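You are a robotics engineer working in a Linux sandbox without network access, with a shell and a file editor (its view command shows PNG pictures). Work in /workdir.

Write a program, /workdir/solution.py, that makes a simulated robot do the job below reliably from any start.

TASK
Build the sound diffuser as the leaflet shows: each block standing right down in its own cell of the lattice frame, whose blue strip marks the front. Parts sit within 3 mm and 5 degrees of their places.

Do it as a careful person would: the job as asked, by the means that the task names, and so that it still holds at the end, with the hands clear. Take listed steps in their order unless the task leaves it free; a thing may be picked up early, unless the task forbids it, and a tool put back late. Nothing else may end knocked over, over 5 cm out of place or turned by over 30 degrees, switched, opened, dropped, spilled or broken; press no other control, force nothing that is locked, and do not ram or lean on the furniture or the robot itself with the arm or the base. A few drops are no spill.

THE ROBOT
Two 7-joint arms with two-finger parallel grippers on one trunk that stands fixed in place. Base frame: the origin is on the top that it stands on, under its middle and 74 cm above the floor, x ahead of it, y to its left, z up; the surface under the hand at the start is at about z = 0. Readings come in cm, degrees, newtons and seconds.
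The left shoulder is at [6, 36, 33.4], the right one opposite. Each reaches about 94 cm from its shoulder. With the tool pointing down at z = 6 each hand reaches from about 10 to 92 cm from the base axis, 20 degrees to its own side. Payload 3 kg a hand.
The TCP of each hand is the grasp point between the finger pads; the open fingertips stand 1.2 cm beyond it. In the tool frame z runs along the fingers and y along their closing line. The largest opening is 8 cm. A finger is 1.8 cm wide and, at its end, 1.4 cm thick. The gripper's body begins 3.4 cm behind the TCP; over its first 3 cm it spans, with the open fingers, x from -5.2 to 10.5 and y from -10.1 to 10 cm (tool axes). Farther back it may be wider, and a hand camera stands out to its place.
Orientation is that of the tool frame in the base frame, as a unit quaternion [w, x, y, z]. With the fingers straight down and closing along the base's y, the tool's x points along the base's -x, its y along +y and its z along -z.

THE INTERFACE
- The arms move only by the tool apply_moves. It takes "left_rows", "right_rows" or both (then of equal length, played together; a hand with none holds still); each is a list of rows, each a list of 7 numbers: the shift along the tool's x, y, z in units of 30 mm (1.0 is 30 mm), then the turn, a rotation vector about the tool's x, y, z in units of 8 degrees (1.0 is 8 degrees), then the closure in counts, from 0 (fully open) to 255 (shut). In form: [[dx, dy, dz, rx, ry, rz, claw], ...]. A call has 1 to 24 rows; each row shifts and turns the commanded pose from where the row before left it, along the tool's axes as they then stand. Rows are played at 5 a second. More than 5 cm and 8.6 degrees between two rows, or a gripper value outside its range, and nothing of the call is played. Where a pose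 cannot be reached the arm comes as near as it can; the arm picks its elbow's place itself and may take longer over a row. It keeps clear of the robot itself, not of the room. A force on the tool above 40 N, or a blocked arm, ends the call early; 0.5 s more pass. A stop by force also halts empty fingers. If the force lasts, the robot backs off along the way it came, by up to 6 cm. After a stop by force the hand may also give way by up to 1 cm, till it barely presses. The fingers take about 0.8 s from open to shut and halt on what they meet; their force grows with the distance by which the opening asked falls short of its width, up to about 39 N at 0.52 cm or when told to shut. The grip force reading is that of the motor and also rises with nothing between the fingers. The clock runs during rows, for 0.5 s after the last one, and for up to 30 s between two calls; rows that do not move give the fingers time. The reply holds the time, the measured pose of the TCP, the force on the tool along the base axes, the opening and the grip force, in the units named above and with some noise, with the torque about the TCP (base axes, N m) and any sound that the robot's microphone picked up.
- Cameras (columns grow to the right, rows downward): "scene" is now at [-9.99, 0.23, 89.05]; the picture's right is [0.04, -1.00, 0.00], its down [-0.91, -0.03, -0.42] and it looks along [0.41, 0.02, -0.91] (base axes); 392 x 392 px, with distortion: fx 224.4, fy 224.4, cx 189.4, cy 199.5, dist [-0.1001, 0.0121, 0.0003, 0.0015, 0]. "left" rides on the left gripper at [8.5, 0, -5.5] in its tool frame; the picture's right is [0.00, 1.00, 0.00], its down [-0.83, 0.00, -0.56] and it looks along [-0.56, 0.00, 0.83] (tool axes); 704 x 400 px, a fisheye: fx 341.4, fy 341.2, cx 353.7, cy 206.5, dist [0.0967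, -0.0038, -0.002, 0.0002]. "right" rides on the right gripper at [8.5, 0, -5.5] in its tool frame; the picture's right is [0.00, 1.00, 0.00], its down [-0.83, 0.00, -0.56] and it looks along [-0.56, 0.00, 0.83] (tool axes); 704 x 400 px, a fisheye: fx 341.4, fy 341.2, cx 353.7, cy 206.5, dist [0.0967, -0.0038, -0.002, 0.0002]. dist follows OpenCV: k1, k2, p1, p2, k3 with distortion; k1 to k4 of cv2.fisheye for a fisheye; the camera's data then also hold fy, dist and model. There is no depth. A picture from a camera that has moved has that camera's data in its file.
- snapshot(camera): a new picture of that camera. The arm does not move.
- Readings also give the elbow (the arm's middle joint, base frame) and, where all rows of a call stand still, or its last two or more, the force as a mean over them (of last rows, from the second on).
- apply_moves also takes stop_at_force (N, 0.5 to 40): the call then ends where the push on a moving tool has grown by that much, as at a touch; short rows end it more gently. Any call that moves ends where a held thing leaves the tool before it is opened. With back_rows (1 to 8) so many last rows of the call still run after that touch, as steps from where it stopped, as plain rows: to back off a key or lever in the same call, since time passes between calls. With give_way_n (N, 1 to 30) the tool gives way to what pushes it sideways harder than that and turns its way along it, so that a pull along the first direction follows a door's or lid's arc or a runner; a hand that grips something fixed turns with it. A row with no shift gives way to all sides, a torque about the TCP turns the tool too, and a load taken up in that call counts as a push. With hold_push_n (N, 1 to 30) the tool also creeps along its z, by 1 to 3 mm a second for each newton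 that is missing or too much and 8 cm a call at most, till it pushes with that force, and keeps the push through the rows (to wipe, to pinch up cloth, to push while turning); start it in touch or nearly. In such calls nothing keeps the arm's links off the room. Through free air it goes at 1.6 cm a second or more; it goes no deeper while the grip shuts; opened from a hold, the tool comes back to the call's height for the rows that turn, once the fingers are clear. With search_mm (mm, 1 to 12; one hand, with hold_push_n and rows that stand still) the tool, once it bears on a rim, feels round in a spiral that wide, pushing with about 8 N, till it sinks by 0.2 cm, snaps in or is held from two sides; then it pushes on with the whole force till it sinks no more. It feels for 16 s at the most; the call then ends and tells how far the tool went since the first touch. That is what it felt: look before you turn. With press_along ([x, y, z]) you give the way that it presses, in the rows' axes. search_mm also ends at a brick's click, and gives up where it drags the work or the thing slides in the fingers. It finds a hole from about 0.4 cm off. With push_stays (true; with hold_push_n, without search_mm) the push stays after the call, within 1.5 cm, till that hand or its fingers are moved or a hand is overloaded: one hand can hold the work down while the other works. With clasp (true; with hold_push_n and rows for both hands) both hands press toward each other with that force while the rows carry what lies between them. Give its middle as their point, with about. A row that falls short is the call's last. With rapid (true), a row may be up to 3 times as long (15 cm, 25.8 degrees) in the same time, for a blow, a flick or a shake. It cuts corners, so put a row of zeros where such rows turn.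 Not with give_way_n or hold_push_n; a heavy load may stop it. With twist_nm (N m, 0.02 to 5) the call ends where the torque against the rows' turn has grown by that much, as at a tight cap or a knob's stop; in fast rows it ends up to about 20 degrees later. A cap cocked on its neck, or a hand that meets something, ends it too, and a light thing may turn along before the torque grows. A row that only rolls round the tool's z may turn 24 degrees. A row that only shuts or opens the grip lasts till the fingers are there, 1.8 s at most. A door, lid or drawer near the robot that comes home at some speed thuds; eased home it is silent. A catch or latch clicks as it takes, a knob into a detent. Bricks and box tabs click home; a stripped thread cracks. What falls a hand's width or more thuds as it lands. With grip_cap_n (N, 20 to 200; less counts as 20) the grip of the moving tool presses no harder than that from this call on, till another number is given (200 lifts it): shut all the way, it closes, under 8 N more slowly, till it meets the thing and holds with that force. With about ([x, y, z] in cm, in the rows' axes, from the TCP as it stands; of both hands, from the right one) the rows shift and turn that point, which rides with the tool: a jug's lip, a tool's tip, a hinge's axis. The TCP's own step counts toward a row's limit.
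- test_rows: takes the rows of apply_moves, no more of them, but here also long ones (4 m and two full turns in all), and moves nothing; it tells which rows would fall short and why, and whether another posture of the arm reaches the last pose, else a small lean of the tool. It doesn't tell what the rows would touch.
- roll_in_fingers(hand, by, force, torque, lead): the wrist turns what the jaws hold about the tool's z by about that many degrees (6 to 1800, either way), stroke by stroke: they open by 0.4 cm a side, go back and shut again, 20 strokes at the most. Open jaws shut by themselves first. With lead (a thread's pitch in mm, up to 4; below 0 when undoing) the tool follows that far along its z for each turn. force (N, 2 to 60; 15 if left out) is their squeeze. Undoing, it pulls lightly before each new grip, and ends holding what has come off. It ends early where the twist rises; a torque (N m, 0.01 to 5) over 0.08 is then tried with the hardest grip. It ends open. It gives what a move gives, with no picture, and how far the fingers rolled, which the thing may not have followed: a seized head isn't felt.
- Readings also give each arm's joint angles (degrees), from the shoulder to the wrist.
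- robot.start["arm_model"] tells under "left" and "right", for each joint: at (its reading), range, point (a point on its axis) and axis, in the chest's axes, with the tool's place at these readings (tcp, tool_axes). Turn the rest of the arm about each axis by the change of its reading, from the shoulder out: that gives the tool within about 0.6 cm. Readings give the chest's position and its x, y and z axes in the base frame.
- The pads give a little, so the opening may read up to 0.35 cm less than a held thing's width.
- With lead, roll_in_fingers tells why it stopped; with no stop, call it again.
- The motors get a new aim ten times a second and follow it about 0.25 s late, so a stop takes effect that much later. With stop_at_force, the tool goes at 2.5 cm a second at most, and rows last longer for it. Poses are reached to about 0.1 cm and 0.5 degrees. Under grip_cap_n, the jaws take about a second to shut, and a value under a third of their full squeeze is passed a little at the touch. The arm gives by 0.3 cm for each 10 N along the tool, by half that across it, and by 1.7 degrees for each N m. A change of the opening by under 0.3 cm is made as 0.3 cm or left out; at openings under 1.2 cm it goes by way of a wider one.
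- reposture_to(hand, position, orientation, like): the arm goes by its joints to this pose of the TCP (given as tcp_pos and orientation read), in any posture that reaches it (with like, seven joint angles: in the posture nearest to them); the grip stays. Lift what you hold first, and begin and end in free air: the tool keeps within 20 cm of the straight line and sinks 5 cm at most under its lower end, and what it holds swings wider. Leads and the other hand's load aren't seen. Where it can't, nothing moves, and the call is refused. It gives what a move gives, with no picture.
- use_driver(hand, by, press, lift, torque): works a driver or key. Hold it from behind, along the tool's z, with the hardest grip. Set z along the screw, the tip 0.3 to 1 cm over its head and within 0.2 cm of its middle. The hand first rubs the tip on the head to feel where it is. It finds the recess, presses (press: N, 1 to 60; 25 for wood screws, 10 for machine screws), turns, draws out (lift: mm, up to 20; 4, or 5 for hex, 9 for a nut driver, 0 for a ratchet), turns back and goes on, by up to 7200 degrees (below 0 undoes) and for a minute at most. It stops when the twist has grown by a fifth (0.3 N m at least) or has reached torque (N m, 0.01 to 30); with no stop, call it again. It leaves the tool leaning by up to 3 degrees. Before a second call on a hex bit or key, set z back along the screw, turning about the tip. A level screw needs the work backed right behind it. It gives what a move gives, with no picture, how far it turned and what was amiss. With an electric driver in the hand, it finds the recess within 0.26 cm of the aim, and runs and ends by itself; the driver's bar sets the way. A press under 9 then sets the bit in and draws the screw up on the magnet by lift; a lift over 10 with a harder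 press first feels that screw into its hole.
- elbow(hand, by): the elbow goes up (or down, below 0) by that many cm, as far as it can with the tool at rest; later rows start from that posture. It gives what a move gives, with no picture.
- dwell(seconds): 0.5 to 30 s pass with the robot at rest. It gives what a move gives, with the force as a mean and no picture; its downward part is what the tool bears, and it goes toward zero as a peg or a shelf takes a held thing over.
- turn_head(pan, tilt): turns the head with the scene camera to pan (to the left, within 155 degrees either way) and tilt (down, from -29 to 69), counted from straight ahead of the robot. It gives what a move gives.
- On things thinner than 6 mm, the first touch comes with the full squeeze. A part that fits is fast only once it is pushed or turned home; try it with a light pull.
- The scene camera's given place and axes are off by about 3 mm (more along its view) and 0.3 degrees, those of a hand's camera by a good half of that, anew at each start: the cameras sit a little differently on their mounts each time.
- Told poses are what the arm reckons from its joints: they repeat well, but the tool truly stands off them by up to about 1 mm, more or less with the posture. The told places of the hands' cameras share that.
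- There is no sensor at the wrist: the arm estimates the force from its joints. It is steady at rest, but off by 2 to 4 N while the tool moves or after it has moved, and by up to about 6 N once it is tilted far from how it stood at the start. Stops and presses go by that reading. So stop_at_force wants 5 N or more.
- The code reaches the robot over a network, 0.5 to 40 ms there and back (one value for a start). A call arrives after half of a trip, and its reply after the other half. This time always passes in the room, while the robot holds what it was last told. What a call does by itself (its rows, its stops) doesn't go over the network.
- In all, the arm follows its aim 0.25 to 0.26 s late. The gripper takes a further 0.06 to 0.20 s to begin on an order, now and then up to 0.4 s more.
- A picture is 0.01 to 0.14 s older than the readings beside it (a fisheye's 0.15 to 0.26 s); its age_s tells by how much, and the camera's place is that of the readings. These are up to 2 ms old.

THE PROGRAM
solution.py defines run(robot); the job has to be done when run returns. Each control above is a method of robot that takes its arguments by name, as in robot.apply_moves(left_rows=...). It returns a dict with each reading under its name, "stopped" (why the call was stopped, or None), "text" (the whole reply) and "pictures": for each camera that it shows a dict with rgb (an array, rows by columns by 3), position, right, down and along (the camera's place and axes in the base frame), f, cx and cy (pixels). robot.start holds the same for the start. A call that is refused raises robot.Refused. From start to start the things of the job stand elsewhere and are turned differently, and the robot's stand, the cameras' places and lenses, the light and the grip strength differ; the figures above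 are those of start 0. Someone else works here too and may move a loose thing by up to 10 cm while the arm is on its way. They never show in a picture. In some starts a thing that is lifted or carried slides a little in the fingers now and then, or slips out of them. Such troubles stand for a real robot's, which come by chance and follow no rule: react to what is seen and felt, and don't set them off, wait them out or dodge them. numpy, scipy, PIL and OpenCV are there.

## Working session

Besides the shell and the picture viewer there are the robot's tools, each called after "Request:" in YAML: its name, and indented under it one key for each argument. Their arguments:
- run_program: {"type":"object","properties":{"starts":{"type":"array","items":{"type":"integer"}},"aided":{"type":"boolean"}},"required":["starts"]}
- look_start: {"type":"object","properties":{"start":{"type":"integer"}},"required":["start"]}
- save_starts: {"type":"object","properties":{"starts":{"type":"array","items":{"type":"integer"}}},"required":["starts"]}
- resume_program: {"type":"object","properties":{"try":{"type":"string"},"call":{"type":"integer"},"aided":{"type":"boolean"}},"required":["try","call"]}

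Start 0 reads:
time_s: 0.0
left_tcp_pos: [59.12, 35.97, 25.38]
left_orientation: [0.0, -0.001, 1.0, 0.0]
left_ft_force: [0.0, 0.0, 0.0]
left_torque: [0.0, 0.0, 0.0]
left_grip_width: 8.0
left_gripper_force: 0.1
left_joint angles: [-0.3, 2.6, 0.3, 127.6, 0.0, 49.8, 0.1]
left_elbow: [15.71, 36.01, 64.59]
right_tcp_pos: [50.86, -20.6, 26.71]
right_orientation: [0.0, 0.0, 1.0, 0.0]
right_ft_force: [0.0, 0.0, 0.0]
right_torque: [0.0, 0.0, 0.0]
right_grip_width: 8.0
right_gripper_force: 0.0
right_joint angles: [-1.4, -8.3, 20.2, 137.8, 3.7, 50.0, 16.2]
right_elbow: [9.19, -33.21, 65.8]
chest position: [0.01, 0.01, 33.42]
chest axes: [[1.0, 0.0004, 0.0], [-0.0004, 1.0, 0.0], [0.0, 0.0, 1.0]]
head pan, tilt: [2.2, 65.5]
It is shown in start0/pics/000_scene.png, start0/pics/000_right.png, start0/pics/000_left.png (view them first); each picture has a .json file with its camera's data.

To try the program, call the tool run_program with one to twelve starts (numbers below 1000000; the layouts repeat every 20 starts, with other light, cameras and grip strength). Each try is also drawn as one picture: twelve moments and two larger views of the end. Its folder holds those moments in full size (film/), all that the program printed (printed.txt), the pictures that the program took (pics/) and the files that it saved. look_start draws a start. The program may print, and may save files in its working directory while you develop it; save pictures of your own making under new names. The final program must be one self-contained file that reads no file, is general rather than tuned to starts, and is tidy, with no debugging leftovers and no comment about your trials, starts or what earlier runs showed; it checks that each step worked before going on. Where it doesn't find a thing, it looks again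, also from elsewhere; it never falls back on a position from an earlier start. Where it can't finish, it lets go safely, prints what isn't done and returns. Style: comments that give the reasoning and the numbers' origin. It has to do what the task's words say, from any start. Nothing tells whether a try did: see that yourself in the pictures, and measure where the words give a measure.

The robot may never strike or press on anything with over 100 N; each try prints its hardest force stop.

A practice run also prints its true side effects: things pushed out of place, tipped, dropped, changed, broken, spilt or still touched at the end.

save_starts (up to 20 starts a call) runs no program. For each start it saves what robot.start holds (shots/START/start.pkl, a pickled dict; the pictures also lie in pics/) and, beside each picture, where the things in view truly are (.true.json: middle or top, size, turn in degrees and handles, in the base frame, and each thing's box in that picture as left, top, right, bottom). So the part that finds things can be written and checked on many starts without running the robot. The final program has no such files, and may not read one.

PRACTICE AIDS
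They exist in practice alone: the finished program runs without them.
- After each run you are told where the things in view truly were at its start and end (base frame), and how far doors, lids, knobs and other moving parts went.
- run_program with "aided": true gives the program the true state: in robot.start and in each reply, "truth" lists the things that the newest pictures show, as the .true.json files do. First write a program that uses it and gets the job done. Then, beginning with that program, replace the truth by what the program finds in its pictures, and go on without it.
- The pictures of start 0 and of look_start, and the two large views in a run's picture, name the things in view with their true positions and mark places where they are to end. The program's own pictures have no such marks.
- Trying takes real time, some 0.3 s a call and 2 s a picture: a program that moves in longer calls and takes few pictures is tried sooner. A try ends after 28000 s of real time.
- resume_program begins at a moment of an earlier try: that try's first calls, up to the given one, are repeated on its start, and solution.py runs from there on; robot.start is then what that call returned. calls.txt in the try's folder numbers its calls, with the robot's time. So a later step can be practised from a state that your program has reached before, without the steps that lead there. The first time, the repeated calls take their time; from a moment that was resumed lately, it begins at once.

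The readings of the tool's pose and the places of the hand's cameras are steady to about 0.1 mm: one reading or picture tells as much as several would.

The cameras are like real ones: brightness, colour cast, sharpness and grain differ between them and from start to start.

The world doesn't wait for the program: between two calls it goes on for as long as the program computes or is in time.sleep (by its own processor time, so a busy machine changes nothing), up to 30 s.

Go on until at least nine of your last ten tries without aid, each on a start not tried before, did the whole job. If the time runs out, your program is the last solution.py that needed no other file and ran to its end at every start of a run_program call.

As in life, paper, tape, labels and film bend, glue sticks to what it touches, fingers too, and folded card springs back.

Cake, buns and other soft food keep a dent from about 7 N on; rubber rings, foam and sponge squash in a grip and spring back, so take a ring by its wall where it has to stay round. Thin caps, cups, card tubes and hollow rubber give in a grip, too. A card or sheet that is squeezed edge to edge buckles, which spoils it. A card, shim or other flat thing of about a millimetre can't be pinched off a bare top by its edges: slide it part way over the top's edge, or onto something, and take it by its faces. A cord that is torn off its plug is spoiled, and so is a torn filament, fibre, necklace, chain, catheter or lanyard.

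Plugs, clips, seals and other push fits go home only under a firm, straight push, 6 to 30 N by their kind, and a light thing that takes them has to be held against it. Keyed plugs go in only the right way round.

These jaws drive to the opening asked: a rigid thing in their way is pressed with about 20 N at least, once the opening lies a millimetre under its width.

```bash
cd /workdir; ls -laR . | head -50; cat start0/pics/*.json; nproc; free -g; python3 -c "import cv2, scipy, numpy; print(cv2.__version__, scipy.__version__, numpy.__version__)"
```

```text
.:
total 16
drwxr-xr-x  4 agent agent 4096 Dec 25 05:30 .
drwxr-xr-x 22 root  root  4096 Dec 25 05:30 ..
drwxr-xr-x  2 agent agent 4096 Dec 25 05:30 pics
drwxr-xr-x  3 agent agent 4096 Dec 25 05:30 start0

./pics:
total 8
drwxr-xr-x 2 agent agent 4096 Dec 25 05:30 .
drwxr-xr-x 4 agent agent 4096 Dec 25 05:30 ..

./start0:
total 12
drwxr-xr-x 3 agent agent 4096 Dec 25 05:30 .
drwxr-xr-x 4 agent agent 4096 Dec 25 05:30 ..
drwxr-xr-x 2 agent agent 4096 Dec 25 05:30 pics

./start0/pics:
total 960
drwxr-xr-x 2 agent agent   4096 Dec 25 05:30 .
drwxr-xr-x 3 agent agent   4096 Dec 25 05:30 ..
-rw-r--r-- 1 agent agent    266 Jan  1  1970 000_left.json
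-rw-r--r-- 1 agent agent 333564 Jan  1  1970 000_left.png
-rw-r--r-- 1 agent agent    267 Jan  1  1970 000_right.json
-rw-r--r-- 1 agent agent 361485 Jan  1  1970 000_right.png
-rw-r--r-- 1 agent agent    271 Jan  1  1970 000_scene.json
-rw-r--r-- 1 agent agent 259823 Jan  1  1970 000_scene.png
{"position": [50.62, 35.89, 30.95], "right": [-0.0016, 1.0, 0.0008], "down": [0.828, 0.0009, 0.5607], "along": [0.5607, 0.0015, -0.828], "f": 341.4, "cx": 353.7, "cy": 206.5, "fy": 341.2, "dist": [0.0967, -0.0038, -0.002, 0.0002], "model": "fisheye", "age_s": 0.219}{"position": [42.41, -20.54, 32.19], "right": [-0.0001, 1.0, 0.0011], "down": [0.8278, -0.0006, 0.561], "along": [0.561, 0.0009, -0.8278], "f": 341.4, "cx": 353.7, "cy": 206.5, "fy": 341.2, "dist": [0.0967, -0.0038, -0.002, 0.0002], "model": "fisheye", "age_s": 0.21}{"position": [-9.99, 0.23, 89.05], "right": [0.038, -0.9993, 0.0], "down": [-0.9091, -0.0346, -0.4152], "along": [0.4149, 0.0158, -0.9097], "f": 224.4, "cx": 189.4, "cy": 199.5, "fy": 224.4, "dist": [-0.1001, 0.0121, 0.0003, 0.0015, 0], "model": "radial", "age_s": 0.041}2
               total        used        free      shared  buff/cache   available
Mem:               3           0           3           0           0           3
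Swap:              0           0           0
4.12.0 1.16.1 2.3.5
```

View /workdir/start0/pics/000_scene.png

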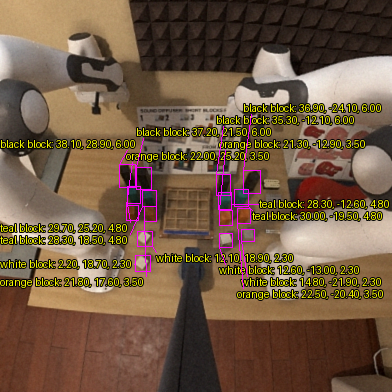

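View /workdir/start0/pics/000_right.png

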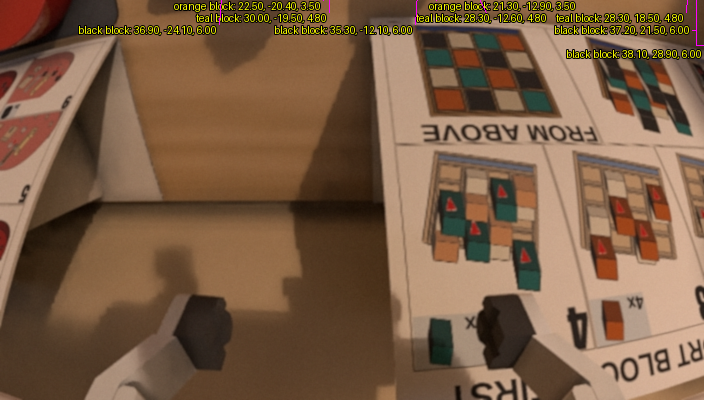

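View /workdir/start0/pics/000_left.png

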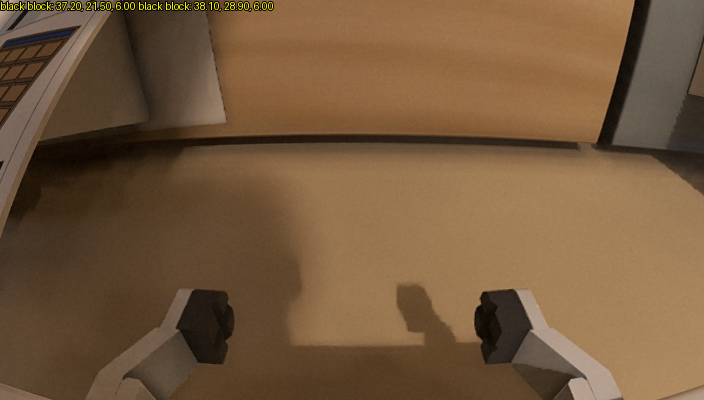

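Request:
save_starts:
  starts: [0,1,2,3,4,5,6,7,8,9,10,11,12,13,14,15,16,17,18,19]

```text
shots/0: start.pkl, pics/000_scene.true.json, pics/000_right.true.json, pics/000_left.true.json
shots/1: start.pkl, pics/000_scene.true.json, pics/000_right.true.json, pics/000_left.true.json
shots/2: start.pkl, pics/000_scene.true.json, pics/000_right.true.json, pics/000_left.true.json
shots/3: start.pkl, pics/000_scene.true.json, pics/000_right.true.json, pics/000_left.true.json
shots/4: start.pkl, pics/000_scene.true.json, pics/000_right.true.json, pics/000_left.true.json
shots/5: start.pkl, pics/000_scene.true.json, pics/000_right.true.json, pics/000_left.true.json
shots/6: start.pkl, pics/000_scene.true.json, pics/000_right.true.json, pics/000_left.true.json
shots/7: start.pkl, pics/000_scene.true.json, pics/000_right.true.json, pics/000_left.true.json
shots/8: start.pkl, pics/000_scene.true.json, pics/000_right.true.json, pics/000_left.true.json
shots/9: start.pkl, pics/000_scene.true.json, pics/000_right.true.json, pics/000_left.true.json
shots/10: start.pkl, pics/000_scene.true.json, pics/000_right.true.json, pics/000_left.true.json
shots/11: start.pkl, pics/000_scene.true.json, pics/000_right.true.json, pics/000_left.true.json
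shots/12: start.pkl, pics/000_scene.true.json, pics/000_right.true.json, pics/000_left.true.json
shots/13: start.pkl, pics/000_scene.true.json, pics/000_right.true.json, pics/000_left.true.json
shots/14: start.pkl, pics/000_scene.true.json, pics/000_right.true.json, pics/000_left.true.json
shots/15: start.pkl, pics/000_scene.true.json, pics/000_right.true.json, pics/000_left.true.json
shots/16: start.pkl, pics/000_scene.true.json, pics/000_right.true.json, pics/000_left.true.json
shots/17: start.pkl, pics/000_scene.true.json, pics/000_right.true.json, pics/000_left.true.json
shots/18: start.pkl, pics/000_scene.true.json, pics/000_right.true.json, pics/000_left.true.json
shots/19: start.pkl, pics/000_scene.true.json, pics/000_right.true.json, pics/000_left.true.json
```

Request:
look_start:
  start: 1

```text
time_s: 0.0
left_tcp_pos: [54.26, 23.34, 30.54]
left_orientation: [0.003, -0.001, 1.0, 0.0]
left_ft_force: [0.0, 0.0, 0.0]
left_torque: [0.0, 0.0, 0.0]
left_grip_width: 8.0
left_gripper_force: 0.0
left_joint angles: [9.4, -6.7, 5.2, 130.6, 0.7, 55.8, 14.3]
left_elbow: [10.31, 34.5, 65.8]
right_tcp_pos: [61.16, -24.88, 27.77]
right_orientation: [0.0, 0.0, 1.0, 0.0]
right_ft_force: [0.0, 0.0, 0.0]
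right_torque: [0.0, 0.0, 0.0]
right_grip_width: 8.0
right_gripper_force: 0.0
right_joint angles: [6.4, 5.8, 5.1, 119.6, -0.6, 54.5, 11.9]
right_elbow: [17.2, -33.99, 64.0]
chest position: [-0.0, -0.0, 33.41]
chest axes: [[1.0, 0.0, 0.0], [0.0, 1.0, 0.0], [0.0, 0.0, 1.0]]
head pan, tilt: [5.3, 59.1]
pictures: runs/002_start1/pics/000_scene.png, runs/002_start1/pics/000_right.png, runs/002_start1/pics/000_left.png
```

```bash
cd /workdir; ls -R shots/0 runs; cat shots/0/pics/000_scene.true.json; echo; cat shots/0/pics/000_right.true.json; python3 -c "
import pickle
s=pickle.load(open('shots/0/start.pkl','rb'))
for k,v in s.items():
    if k=='pictures':
        for c,p in v.items(): print(c,{a:(b if a!='rgb' else b.shape) for a,b in p.items()})
    else: print(k,v)
"
```

```text
runs:
002_start1

runs/002_start1:
pics

runs/002_start1/pics:
000_left.json
000_left.png
000_right.json
000_right.png
000_scene.json
000_scene.png

shots/0:
pics
start.pkl

shots/0/pics:
000_left.json
000_left.png
000_left.true.json
000_right.json
000_right.png
000_right.true.json
000_scene.json
000_scene.png
000_scene.true.json
{"time_s": 0.0, "things": [{"name": "white block", "centre": [2.2, 18.7, 2.3], "size": [3.8, 3.8, 4.5], "yaw": -121.0, "tilt": 0, "foot_top_z": [0.0, 4.5], "box": [135, 255, 150, 271]}, {"name": "white block", "centre": [12.1, 18.9, 2.3], "size": [3.8, 3.8, 4.5], "yaw": -122.0, "tilt": 0, "foot_top_z": [0.0, 4.5], "box": [137, 231, 152, 246]}, {"name": "white block", "centre": [12.6, -13.0, 2.3], "size": [3.8, 3.8, 4.5], "yaw": -74.0, "tilt": 0, "foot_top_z": [0.0, 4.5], "box": [219, 233, 232, 247]}, {"name": "white block", "centre": [14.8, -21.9, 2.3], "size": [3.8, 3.8, 4.5], "yaw": -87.0, "tilt": 0, "foot_top_z": [0.0, 4.5], "box": [241, 229, 254, 241]}, {"name": "orange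 block", "centre": [22.0, 25.2, 3.5], "size": [3.8, 3.8, 7.0], "yaw": -84.0, "tilt": 0, "foot_top_z": [0.0, 7.0], "box": [126, 205, 138, 220]}, {"name": "orange block", "centre": [21.8, 17.6, 3.5], "size": [3.8, 3.8, 7.0], "yaw": -87.0, "tilt": 0, "foot_top_z": [0.0, 7.0], "box": [144, 206, 156, 221]}, {"name": "orange block", "centre": [21.3, -12.9, 3.5], "size": [3.8, 3.8, 7.0], "yaw": -83.0, "tilt": 0, "foot_top_z": [0.0, 7.0], "box": [219, 210, 232, 225]}, {"name": "orange block", "centre": [22.5, -20.4, 3.5], "size": [3.8, 3.8, 7.0], "yaw": -94.0, "tilt": 0, "foot_top_z": [0.0, 7.0], "box": [237, 208, 250, 223]}, {"name": "teal block", "centre": [29.7, 25.2, 4.8], "size": [3.8, 3.8, 9.5], "yaw": -82.0, "tilt": 0, "foot_top_z": [0.0, 9.5], "box": [127, 186, 140, 203]}, {"name": "teal block", "centre": [28.3, 18.5, 4.8], "size": [3.8, 3.8, 9.5], "yaw": -83.0, "tilt": 0, "foot_top_z": [0.0, 9.5], "box": [142, 190, 156, 206]}, {"name": "teal block", "centre": [28.3, -12.6, 4.8], "size": [3.8, 3.8, 9.5], "yaw": -85.0, "tilt": 0, "foot_top_z": [0.0, 9.5], "box": [218, 192, 231, 209]}, {"name": "teal block", "centre": [30.0, -19.5, 4.8], "size": [3.8, 3.8, 9.5], "yaw": -89.0, "tilt": 0, "foot_top_z": [0.0, 9.5], "box": [234, 189, 248, 206]}, {"name": "black block", "centre": [38.1, 28.9, 6.0], "size": [3.8, 3.8, 12.0], "yaw": -78.0, "tilt": 0, "foot_top_z": [0.0, 12.0], "box": [119, 164, 135, 187]}, {"name": "black block", "centre": [37.2, 21.5, 6.0], "size": [3.8, 3.8, 12.0], "yaw": -89.0, "tilt": 0, "foot_top_z": [0.0, 12.0], "box": [136, 167, 151, 189]}, {"name": "black block", "centre": [35.3, -12.1, 6.0], "size": [3.8, 3.8, 12.0], "yaw": -87.0, "tilt": 0, "foot_top_z": [0.0, 12.0], "box": [216, 174, 230, 195]}, {"name": "black block", "centre": [36.9, -24.1, 6.0], "size":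 [3.8, 3.8, 12.0], "yaw": -67.0, "tilt": 0, "foot_top_z": [0.0, 12.0], "box": [243, 170, 260, 193]}]}
{"time_s": 0.0, "things": [{"name": "white block", "centre": [2.2, 18.7, 2.3], "size": [3.8, 3.8, 4.5], "yaw": -121.0, "tilt": 0, "foot_top_z": [0.0, 4.5]}, {"name": "white block", "centre": [12.1, 18.9, 2.3], "size": [3.8, 3.8, 4.5], "yaw": -122.0, "tilt": 0, "foot_top_z": [0.0, 4.5]}, {"name": "white block", "centre": [12.6, -13.0, 2.3], "size": [3.8, 3.8, 4.5], "yaw": -74.0, "tilt": 0, "foot_top_z": [0.0, 4.5]}, {"name": "white block", "centre": [14.8, -21.9, 2.3], "size": [3.8, 3.8, 4.5], "yaw": -87.0, "tilt": 0, "foot_top_z": [0.0, 4.5]}, {"name": "orange block", "centre": [22.0, 25.2, 3.5], "size": [3.8, 3.8, 7.0], "yaw": -84.0, "tilt": 0, "foot_top_z": [0.0, 7.0]}, {"name": "orange block", "centre": [21.8, 17.6, 3.5], "size": [3.8, 3.8, 7.0], "yaw": -87.0, "tilt": 0, "foot_top_z": [0.0, 7.0]}, {"name": "orange block", "centre": [21.3, -12.9, 3.5], "size": [3.8, 3.8, 7.0], "yaw": -83.0, "tilt": 0, "foot_top_z": [0.0, 7.0], "box": [429, -221, 444, -216]}, {"name": "orange block", "centre": [22.5, -20.4, 3.5], "size": [3.8, 3.8, 7.0], "yaw": -94.0, "tilt": 0, "foot_top_z": [0.0, 7.0], "box": [327, -225, 338, -213]}, {"name": "teal block", "centre": [29.7, 25.2, 4.8], "size": [3.8, 3.8, 9.5], "yaw": -82.0, "tilt": 0, "foot_top_z": [0.0, 9.5]}, {"name": "teal block", "centre": [28.3, 18.5, 4.8], "size": [3.8, 3.8, 9.5], "yaw": -83.0, "tilt": 0, "foot_top_z": [0.0, 9.5], "box": [690, -111, 739, -47]}, {"name": "teal block", "centre": [28.3, -12.6, 4.8], "size": [3.8, 3.8, 9.5], "yaw": -85.0, "tilt": 0, "foot_top_z": [0.0, 9.5], "box": [416, -222, 556, -121]}, {"name": "teal block", "centre": [30.0, -19.5, 4.8], "size": [3.8, 3.8, 9.5], "yaw": -89.0, "tilt": 0, "foot_top_z":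 [0.0, 9.5], "box": [333, -225, 419, -125]}, {"name": "black block", "centre": [38.1, 28.9, 6.0], "size": [3.8, 3.8, 12.0], "yaw": -78.0, "tilt": 0, "foot_top_z": [0.0, 12.0], "box": [741, 27, 769, 56]}, {"name": "black block", "centre": [37.2, 21.5, 6.0], "size": [3.8, 3.8, 12.0], "yaw": -89.0, "tilt": 0, "foot_top_z": [0.0, 12.0], "box": [696, -33, 767, 45]}, {"name": "black block", "centre": [35.3, -12.1, 6.0], "size": [3.8, 3.8, 12.0], "yaw": -87.0, "tilt": 0, "foot_top_z": [0.0, 12.0], "box": [419, -170, 580, -38]}, {"name": "black block", "centre": [36.9, -24.1, 6.0], "size": [3.8, 3.8, 12.0], "yaw": -67.0, "tilt": 0, "foot_top_z": [0.0, 12.0], "box": [223, -150, 342, -31]}]}stopped None
text time_s: 0.0
left_tcp_pos: [59.12, 35.97, 25.38]
left_orientation: [0.0, -0.001, 1.0, 0.0]
left_ft_force: [0.0, 0.0, 0.0]
left_torque: [0.0, 0.0, 0.0]
left_grip_width: 8.0
left_gripper_force: 0.1
left_joint angles: [-0.3, 2.6, 0.3, 127.6, 0.0, 49.8, 0.1]
left_elbow: [15.71, 36.01, 64.59]
right_tcp_pos: [50.86, -20.6, 26.71]
right_orientation: [0.0, 0.0, 1.0, 0.0]
right_ft_force: [0.0, 0.0, 0.0]
right_torque: [0.0, 0.0, 0.0]
right_grip_width: 8.0
right_gripper_force: 0.0
right_joint angles: [-1.4, -8.3, 20.2, 137.8, 3.7, 50.0, 16.2]
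right_elbow: [9.19, -33.21, 65.8]
chest position: [0.01, 0.01, 33.42]
chest axes: [[1.0, 0.0004, 0.0], [-0.0004, 1.0, 0.0], [0.0, 0.0, 1.0]]
head pan, tilt: [2.2, 65.5]
time_s 0.0
left_tcp_pos [59.12, 35.97, 25.38]
left_orientation [0.0, -0.001, 1.0, 0.0]
left_ft_force [0.0, 0.0, 0.0]
left_torque [0.0, 0.0, 0.0]
left_grip_width 8.0
left_gripper_force 0.1
left_joint angles [-0.3, 2.6, 0.3, 127.6, 0.0, 49.8, 0.1]
left_elbow [15.71, 36.01, 64.59]
right_tcp_pos [50.86, -20.6, 26.71]
right_orientation [0.0, 0.0, 1.0, 0.0]
right_ft_force [0.0, 0.0, 0.0]
right_torque [0.0, 0.0, 0.0]
right_grip_width 8.0
right_gripper_force 0.0
right_joint angles [-1.4, -8.3, 20.2, 137.8, 3.7, 50.0, 16.2]
right_elbow [9.19, -33.21, 65.8]
chest position [0.01, 0.01, 33.42]
chest axes [[1.0, 0.0004, 0.0], [-0.0004, 1.0, 0.0], [0.0, 0.0, 1.0]]
head pan, tilt [2.2, 65.5]
scene {'position': array([-9.99,  0.23, 89.05]), 'right': array([ 0.038 , -0.9993,  0.    ]), 'down': array([-0.9091, -0.0346, -0.4152]), 'along': array([ 0.4149,  0.0158, -0.9097]), 'f': 224.4, 'cx': 189.4, 'cy': 199.5, 'fy': 224.4, 'dist': array([-0.1001,  0.0121,  0.0003,  0.0015,  0.    ]), 'model': 'radial', 'age_s': 0.041, 'rgb': (392, 392, 3)}
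right {'position': array([ 42.41, -20.54,  32.19]), 'right': array([-1.0e-04,  1.0e+00,  1.1e-03]), 'down': array([ 8.278e-01, -6.000e-04,  5.610e-01]), 'along': array([ 0.561 ,  0.0009, -0.8278]), 'f': 341.4, 'cx': 353.7, 'cy': 206.5, 'fy': 341.2, 'dist': array([ 0.0967, -0.0038, -0.002 ,  0.0002]), 'model': 'fisheye', 'age_s': 0.21, 'rgb': (400, 704, 3)}
left {'position': array([50.62, 35.89, 30.95]), 'right': array([-1.6e-03,  1.0e+00,  8.0e-04]), 'down': array([0.828 , 0.0009, 0.5607]), 'along': array([ 0.5607,  0.0015, -0.828 ]), 'f': 341.4, 'cx': 353.7, 'cy': 206.5, 'fy': 341.2, 'dist': array([ 0.0967, -0.0038, -0.002 ,  0.0002]), 'model': 'fisheye', 'age_s': 0.219, 'rgb': (400, 704, 3)}
arm_model {'left': {'at': [-0.26, 2.63, 0.31, 127.61, 0.0, 49.79, 0.12], 'range': [[-164.0, 164.0], [-99.0, 99.0], [-164.0, 164.0], [6.0, 174.0], [-164.0, 164.0], [-33.0, 179.0], [-209.0, 119.0]], 'point': [[6.0, 36.0, 0.0], [6.0, 36.0, 0.0], [7.45, 36.01, 31.57], [15.69, 36.0, 31.19], [50.34, 35.96, 12.68], [50.34, 35.96, 12.68], [59.13, 35.95, 1.98]], 'axis': [[0.0, 0.0, -1.0], [-0.0045, 1.0, 0.0], [-0.046, -0.0002, -0.9989], [0.001, 1.0, -0.0003], [-0.7633, 0.0009, 0.646], [0.001, 1.0, -0.0002], [0.0005, 0.0002, 1.0]], 'slides': [False, False, False, False, False, False, False], 'tcp': [59.13, 35.95, -8.02], 'tool_axes': [[-1.0, -0.0011, 0.0005], [-0.0011, 1.0, -0.0002], [-0.0005, -0.0002, -1.0]]}, 'right': {'at': [-1.43, -8.26, 20.16, 137.81, 3.72, 50.02, 16.16], 'range': [[-164.0, 164.0], [-99.0, 99.0], [-164.0, 164.0], [6.0, 174.0], [-164.0, 164.0], [-33.0, 179.0], [-209.0, 119.0]], 'point': [[6.0, -36.0, 0.0], [6.0, -36.0, 0.0], [1.46, -35.89, 31.28], [9.19, -33.23, 32.39], [42.38, -23.06, 14.02], [42.38, -23.06, 14.02], [50.83, -20.61, 3.31]], 'axis': [[0.0, 0.0, 1.0], [0.0249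, 0.9997, 0.0], [-0.1437, 0.0036, 0.9896], [-0.3176, 0.9469, -0.0495], [0.7359, 0.2132, -0.6427], [-0.2782, 0.9605, 0.0001], [-0.0002, 0.0001, -1.0]], 'slides': [False, False, False, False, False, False, False], 'tcp': [50.83, -20.61, -6.69], 'tool_axes': [[-1.0, 0.0001, 0.0002], [0.0001, 1.0, 0.0001], [-0.0002, 0.0001, -1.0]]}}
```

```bash
cd /workdir; python3 -c "
import pickle,cv2,numpy as np
ims=[]
for i in range(20):
    s=pickle.load(open(f'shots/{i}/start.pkl','rb'))
    im=s['pictures']['scene']['rgb'][:,:,::-1].copy()
    print(i,im.shape, s['pictures']['left']['rgb'].shape, s['head pan, tilt'] if 'head pan, tilt' in s else None)
    im=cv2.resize(im,(392,392))
    cv2.putText(im,str(i),(5,25),0,0.9,(0,255,255),2)
    ims.append(im)
cv2.imwrite('pics/all_scene.png',np.vstack([np.hstack(ims[r*5:r*5+5]) for r in range(4)]))
s=pickle.load(open(f'shots/0/start.pkl','rb'))
cv2.imwrite('pics/s0.png',cv2.resize(s['pictures']['scene']['rgb'][:,:,::-1],None,fx=3,fy=3,interpolation=cv2.INTER_CUBIC))
"
```

```text
0 (392, 392, 3) (400, 704, 3) [2.2, 65.5]
1 (392, 392, 3) (400, 704, 3) [5.3, 59.1]
2 (392, 392, 3) (400, 704, 3) [-1.0, 64.6]
3 (392, 392, 3) (400, 704, 3) [2.3, 64.7]
4 (392, 392, 3) (400, 704, 3) [3.1, 63.7]
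5 (392, 392, 3) (400, 704, 3) [-6.5, 60.4]
6 (392, 392, 3) (400, 704, 3) [-1.5, 67.9]
7 (392, 392, 3) (400, 704, 3) [-3.8, 60.0]
8 (392, 392, 3) (400, 704, 3) [2.1, 63.9]
9 (392, 392, 3) (400, 704, 3) [10.6, 63.1]
10 (392, 392, 3) (400, 704, 3) [1.4, 65.1]
11 (392, 392, 3) (400, 704, 3) [-5.1, 62.5]
12 (392, 392, 3) (400, 704, 3) [-3.4, 64.2]
13 (392, 392, 3) (400, 704, 3) [3.6, 65.6]
14 (392, 392, 3) (400, 704, 3) [4.7, 63.4]
15 (392, 392, 3) (400, 704, 3) [-3.7, 64.4]
16 (392, 392, 3) (400, 704, 3) [6.7, 66.4]
17 (392, 392, 3) (400, 704, 3) [3.6, 63.2]
18 (392, 392, 3) (400, 704, 3) [-4.2, 60.3]
19 (392, 392, 3) (400, 704, 3) [-7.0, 63.3]
```

View /workdir/pics/all_scene.png

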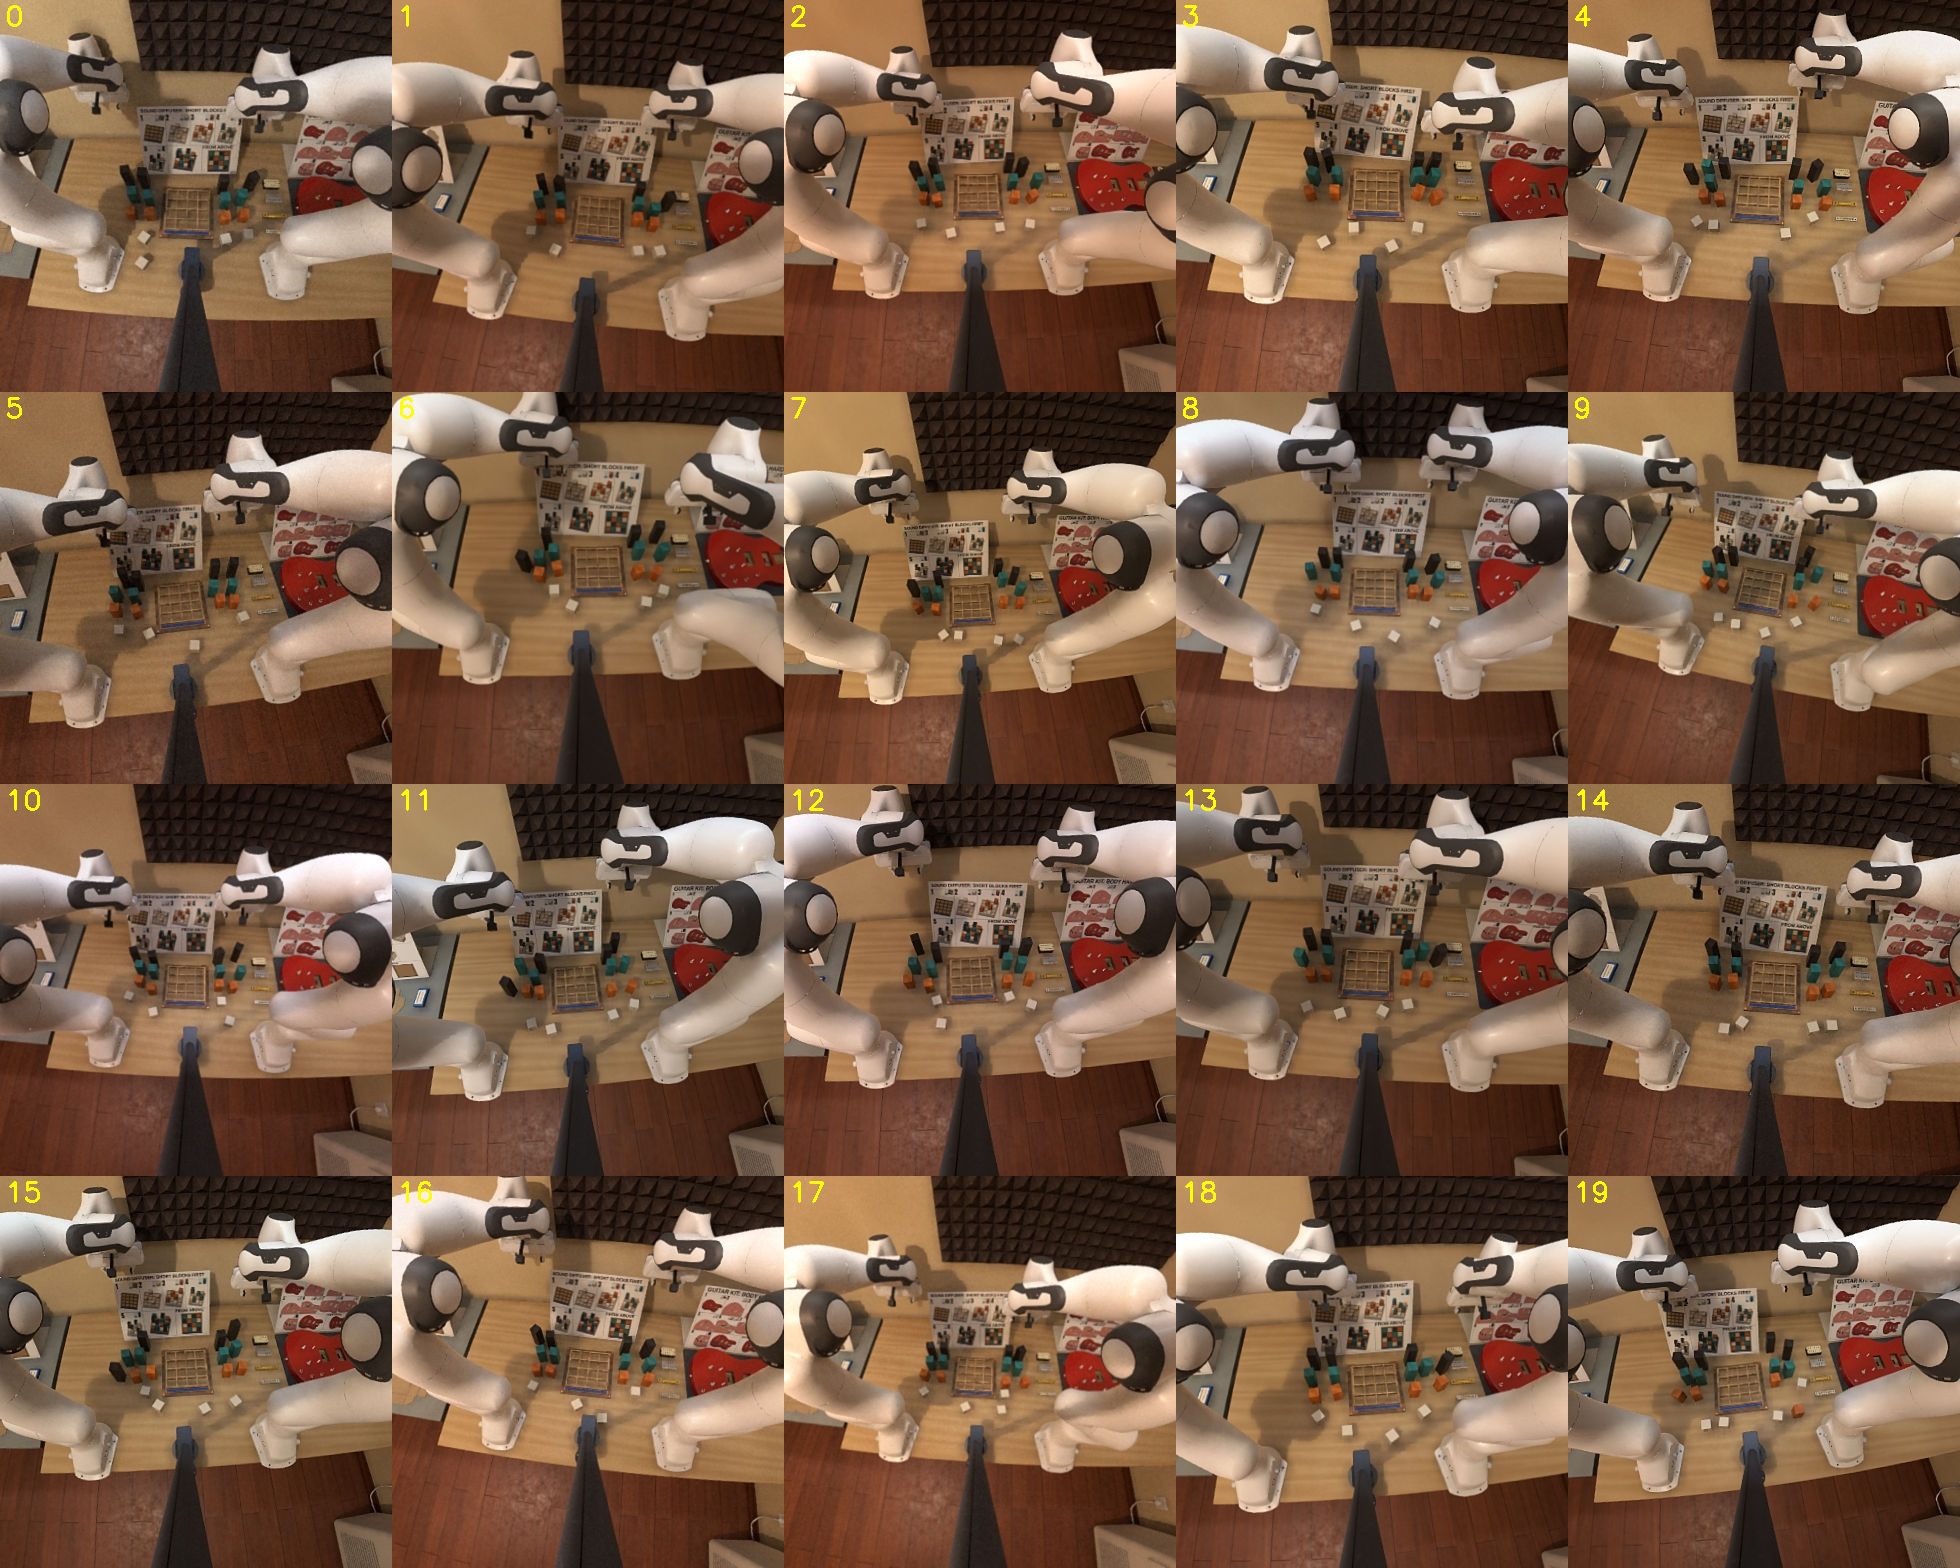

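View /workdir/pics/s0.png

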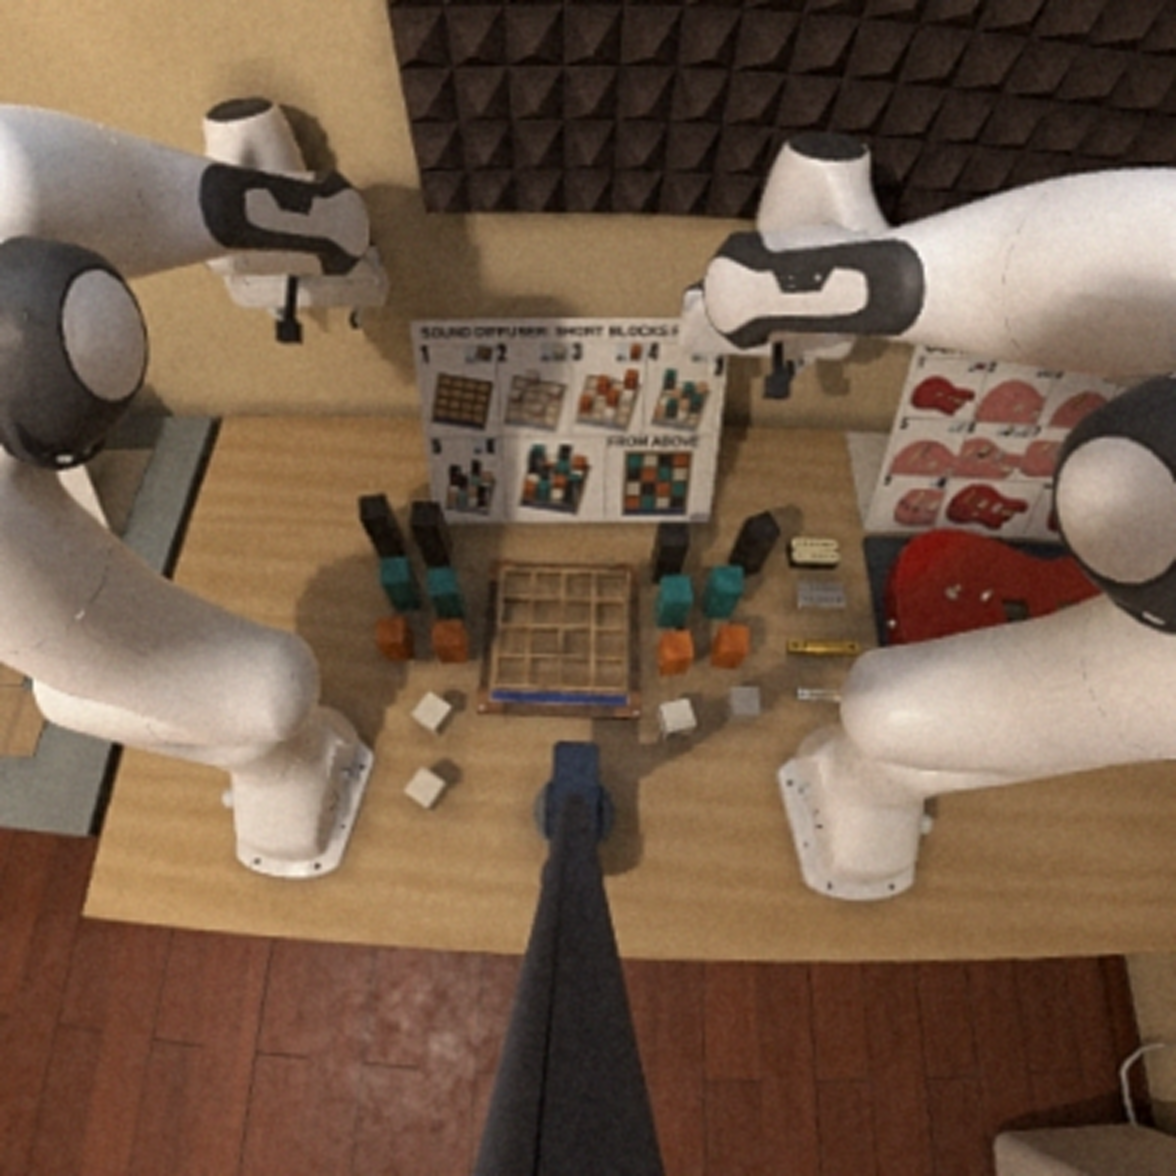

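```bash
cd /workdir; python3 -c "
import pickle,cv2,numpy as np,json
for cam in ['left','right']:
  ims=[]
  for i in range(20):
    s=pickle.load(open(f'shots/{i}/start.pkl','rb'))
    im=s['pictures'][cam]['rgb'][::-1,::-1,::-1].copy()
    im=cv2.resize(im,(493,280),interpolation=cv2.INTER_AREA)
    cv2.putText(im,str(i),(5,25),0,0.9,(0,255,255),2)
    ims.append(im)
  cv2.imwrite(f'pics/all_{cam}.png',np.vstack([np.hstack(ims[r*4:r*4+4]) for r in range(5)]))
for i in range(20):
    t=json.load(open(f'shots/{i}/pics/000_scene.true.json'))['things']
    print(i,' | '.join('%s %.0f,%.0f,%d'%(a['name'][0] if 'block' in a['name'] else a['name'],a['centre'][0],a['centre'][1],a['yaw']) for a in t), set(tuple(a['size']) for a in t))
"
```

```text
0 w 2,19,-121 | w 12,19,-122 | w 13,-13,-74 | w 15,-22,-87 | o 22,25,-84 | o 22,18,-87 | o 21,-13,-83 | o 22,-20,-94 | t 30,25,-82 | t 28,18,-83 | t 28,-13,-85 | t 30,-20,-89 | b 38,29,-78 | b 37,22,-89 | b 35,-12,-87 | b 37,-24,-67 {(3.8, 3.8, 12.0), (3.8, 3.8, 7.0), (3.8, 3.8, 9.5), (3.8, 3.8, 4.5)}
1 w 25,24,-86 | w 18,13,-110 | w 21,-19,-80 | w 22,-27,-73 | o 31,21,-87 | o 33,14,-83 | o 34,-18,-86 | o 33,-25,-93 | t 39,24,-72 | t 39,14,-73 | t 40,-19,-94 | t 38,-25,-88 | b 46,23,-69 | b 46,16,-108 | b 47,-19,-93 | b 43,-31,-75 {(3.8, 3.8, 12.0), (3.8, 3.8, 7.0), (3.8, 3.8, 9.5), (3.8, 3.8, 4.5)}
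2 w 20,22,-80 | w 16,9,-76 | w 18,-11,-83 | w 19,-24,-103 | o 32,21,-98 | o 31,16,-76 | o 32,-19,-101 | o 32,-26,-67 | t 38,22,-84 | t 39,15,-80 | t 39,-18,-88 | t 39,-29,-88 | b 45,26,-97 | b 46,17,-98 | b 48,-17,-90 | b 46,-23,-160 {(3.8, 3.8, 12.0), (3.8, 3.8, 7.0), (3.8, 3.8, 9.5), (3.8, 3.8, 4.5)}
3 w 13,16,-56 | w 19,6,-86 | w 12,-8,-62 | w 20,-18,-101 | o 32,24,-73 | o 33,14,-89 | o 34,-19,-113 | o 32,-26,-73 | t 39,23,-109 | t 40,13,-92 | t 40,-18,-80 | t 40,-25,-91 | b 46,24,-99 | b 46,18,-64 | b 46,-18,-90 | b 46,-25,-97 {(3.8, 3.8, 12.0), (3.8, 3.8, 7.0), (3.8, 3.8, 9.5), (3.8, 3.8, 4.5)}
4 w 21,26,-49 | w 20,19,-86 | w 18,-9,-82 | w 26,-20,-65 | o 32,25,-83 | o 32,18,-81 | o 32,-13,-88 | o 32,-25,175 | t 46,25,-99 | t 38,23,-91 | t 38,-14,-93 | t 39,-25,-87 | b 42,32,-87 | b 45,18,-92 | b 47,-12,-99 | b 46,-21,-54 {(3.8, 3.8, 12.0), (3.8, 3.8, 7.0), (3.8, 3.8, 9.5), (3.8, 3.8, 4.5)}
5 w 25,23,-95 | w 22,11,-68 | w 15,-6,-99 | w 25,-28,-78 | o 34,25,-94 | o 32,16,-69 | o 33,-19,-89 | o 32,-25,-99 | t 41,24,-95 | t 39,16,-85 | t 39,-17,-12 | t 38,-25,-108 | b 48,21,-80 | b 46,15,-92 | b 48,-19,-91 | b 48,-27,-101 {(3.8, 3.8, 12.0), (3.8, 3.8, 7.0), (3.8, 3.8, 9.5), (3.8, 3.8, 4.5)}
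6 w 18,3,-116 | w 25,10,-87 | w 19,-25,-102 | w 24,-32,-110 | o 32,16,-99 | o 34,9,-78 | o 32,-23,-73 | o 31,-30,-126 | t 38,16,-92 | t 40,10,-96 | t 41,-24,-88 | t 40,-34,-74 | b 36,22,-109 | b 47,13,-87 | b 47,-23,-89 | b 49,-33,-95 {(3.8, 3.8, 12.0), (3.8, 3.8, 7.0), (3.8, 3.8, 9.5), (3.8, 3.8, 4.5)}
7 w 18,11,-55 | w 18,4,-96 | w 14,-13,-108 | w 14,-22,-127 | o 33,24,-56 | o 31,14,-98 | o 33,-18,-105 | o 32,-27,-97 | t 40,20,-91 | t 39,14,-88 | t 45,-19,-82 | t 39,-28,-56 | b 42,26,-95 | b 47,14,-80 | b 52,-18,-82 | b 47,-26,-107 {(3.8, 3.8, 12.0), (3.8, 3.8, 7.0), (3.8, 3.8, 9.5), (3.8, 3.8, 4.5)}
8 w 24,22,-104 | w 17,5,-69 | w 13,-10,-122 | w 19,-27,-120 | o 31,21,-112 | o 31,14,-90 | o 33,-19,-88 | o 32,-25,-93 | t 41,26,98 | t 40,15,-102 | t 39,-18,-82 | t 39,-30,-85 | b 47,21,-92 | b 48,14,-86 | b 47,-17,-86 | b 46,-28,-78 {(3.8, 3.8, 12.0), (3.8, 3.8, 7.0), (3.8, 3.8, 9.5), (3.8, 3.8, 4.5)}
9 w 17,23,-79 | w 15,15,-82 | w 14,2,-59 | w 21,-10,-54 | o 32,33,-107 | o 32,25,-105 | o 30,-8,-90 | o 31,-17,-124 | t 39,34,-79 | t 38,27,-87 | t 40,-9,-87 | t 46,-17,-92 | b 46,30,-115 | b 48,24,-90 | b 47,-9,-102 | b 54,-12,-111 {(3.8, 3.8, 12.0), (3.8, 3.8, 7.0), (3.8, 3.8, 9.5), (3.8, 3.8, 4.5)}
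10 w 22,29,-106 | w 15,17,-73 | w 21,-14,-89 | w 12,-17,-106 | o 30,24,-100 | o 26,18,-83 | o 29,-13,-89 | o 28,-19,-80 | t 36,25,-96 | t 34,18,-92 | t 35,-13,-80 | t 35,-23,-89 | b 42,28,-72 | b 40,19,-76 | b 43,-13,32 | b 46,-22,-116 {(3.8, 3.8, 12.0), (3.8, 3.8, 7.0), (3.8, 3.8, 9.5), (3.8, 3.8, 4.5)}
11 w 18,17,-77 | w 15,9,-78 | w 19,-17,-76 | w 23,-26,-108 | o 33,19,-94 | o 32,13,-85 | o 31,-18,-83 | o 32,-27,152 | t 46,22,-89 | t 39,15,-88 | t 41,-19,-93 | t 42,-25,-112 | b 35,26,-117 | b 45,12,-102 | b 48,-18,-86 | b 54,-22,-96 {(3.8, 3.8, 12.0), (3.8, 3.8, 7.0), (3.8, 3.8, 9.5), (3.8, 3.8, 4.5)}
12 w 14,11,-99 | w 24,12,-74 | w 24,-18,-73 | w 20,-27,-117 | o 33,25,-85 | o 31,16,-80 | o 31,-18,-90 | o 32,-28,-107 | t 40,22,-94 | t 38,15,-84 | t 40,-19,-94 | t 38,-25,-100 | b 51,21,-73 | b 46,12,-85 | b 47,-18,-91 | b 46,-28,-85 {(3.8, 3.8, 12.0), (3.8, 3.8, 7.0), (3.8, 3.8, 9.5), (3.8, 3.8, 4.5)}
13 w 18,24,-61 | w 16,11,-66 | w 18,-4,-115 | w 21,-14,-76 | o 31,24,-82 | o 32,18,-91 | o 32,-13,-97 | o 32,-21,-94 | t 38,30,-102 | t 40,19,-92 | t 40,-14,-80 | t 44,-20,-86 | b 46,27,-81 | b 46,20,-91 | b 46,-13,-100 | b 41,-26,-62 {(3.8, 3.8, 12.0), (3.8, 3.8, 7.0), (3.8, 3.8, 9.5), (3.8, 3.8, 4.5)}
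14 w 14,15,-92 | w 17,8,-120 | w 17,-18,-72 | w 18,-25,-87 | o 33,21,-103 | o 34,14,-80 | o 31,-18,-86 | o 33,-24,-78 | t 40,22,-84 | t 40,13,-88 | t 39,-18,-88 | t 43,-28,-83 | b 46,24,-116 | b 45,13,-91 | b 47,-18,-91 | b 49,-28,-92 {(3.8, 3.8, 12.0), (3.8, 3.8, 7.0), (3.8, 3.8, 9.5), (3.8, 3.8, 4.5)}
15 w 18,10,-123 | w 25,15,-105 | w 16,-9,-64 | w 18,-22,-59 | o 32,20,-80 | o 33,13,-95 | o 32,-20,-93 | o 33,-27,-98 | t 40,24,-83 | t 41,18,-93 | t 39,-19,-88 | t 42,-25,-72 | b 33,27,-96 | b 48,16,-97 | b 46,-19,-83 | b 52,-26,-73 {(3.8, 3.8, 12.0), (3.8, 3.8, 7.0), (3.8, 3.8, 9.5), (3.8, 3.8, 4.5)}
16 w 19,25,-107 | w 13,6,-54 | w 8,-5,-86 | w 21,-19,-92 | o 26,25,-80 | o 26,19,-100 | o 27,-13,-88 | o 27,-24,-105 | t 34,24,-70 | t 34,18,-94 | t 34,-13,-89 | t 34,-24,-73 | b 43,28,-120 | b 41,21,-83 | b 42,-13,-86 | b 42,-23,-70 {(3.8, 3.8, 12.0), (3.8, 3.8, 7.0), (3.8, 3.8, 9.5), (3.8, 3.8, 4.5)}
17 w 24,26,-52 | w 17,6,-61 | w 17,-11,-81 | w 25,-12,-84 | o 32,28,-102 | o 32,19,-83 | o 31,-13,-81 | o 31,-23,-79 | t 38,25,-86 | t 40,19,-92 | t 40,-13,-94 | t 38,-19,-88 | b 45,26,-81 | b 46,19,-88 | b 46,-14,-88 | b 46,-20,-65 {(3.8, 3.8, 12.0), (3.8, 3.8, 7.0), (3.8, 3.8, 9.5), (3.8, 3.8, 4.5)}
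18 w 22,15,-54 | w 16,4,-89 | w 13,-12,-60 | w 22,-25,-60 | o 31,16,-86 | o 32,8,-76 | o 31,-23,-89 | o 33,-34,-69 | t 39,18,-85 | t 38,9,-87 | t 38,-22,-89 | t 40,-29,-84 | b 46,17,-94 | b 46,10,-84 | b 46,-23,-87 | b 40,-37,-63 {(3.8, 3.8, 12.0), (3.8, 3.8, 7.0), (3.8, 3.8, 9.5), (3.8, 3.8, 4.5)}
19 w 14,17,-87 | w 14,10,-99 | w 14,-12,-103 | w 27,-25,-110 | o 28,28,-33 | o 27,21,-74 | o 30,-13,-85 | o 14,-20,-88 | t 36,24,-77 | t 34,19,-85 | t 35,-14,-89 | t 33,-20,-81 | b 42,27,-96 | b 42,18,-89 | b 48,-14,-90 | b 43,-21,-105 {(3.8, 3.8, 12.0), (3.8, 3.8, 7.0), (3.8, 3.8, 9.5), (3.8, 3.8, 4.5)}
```

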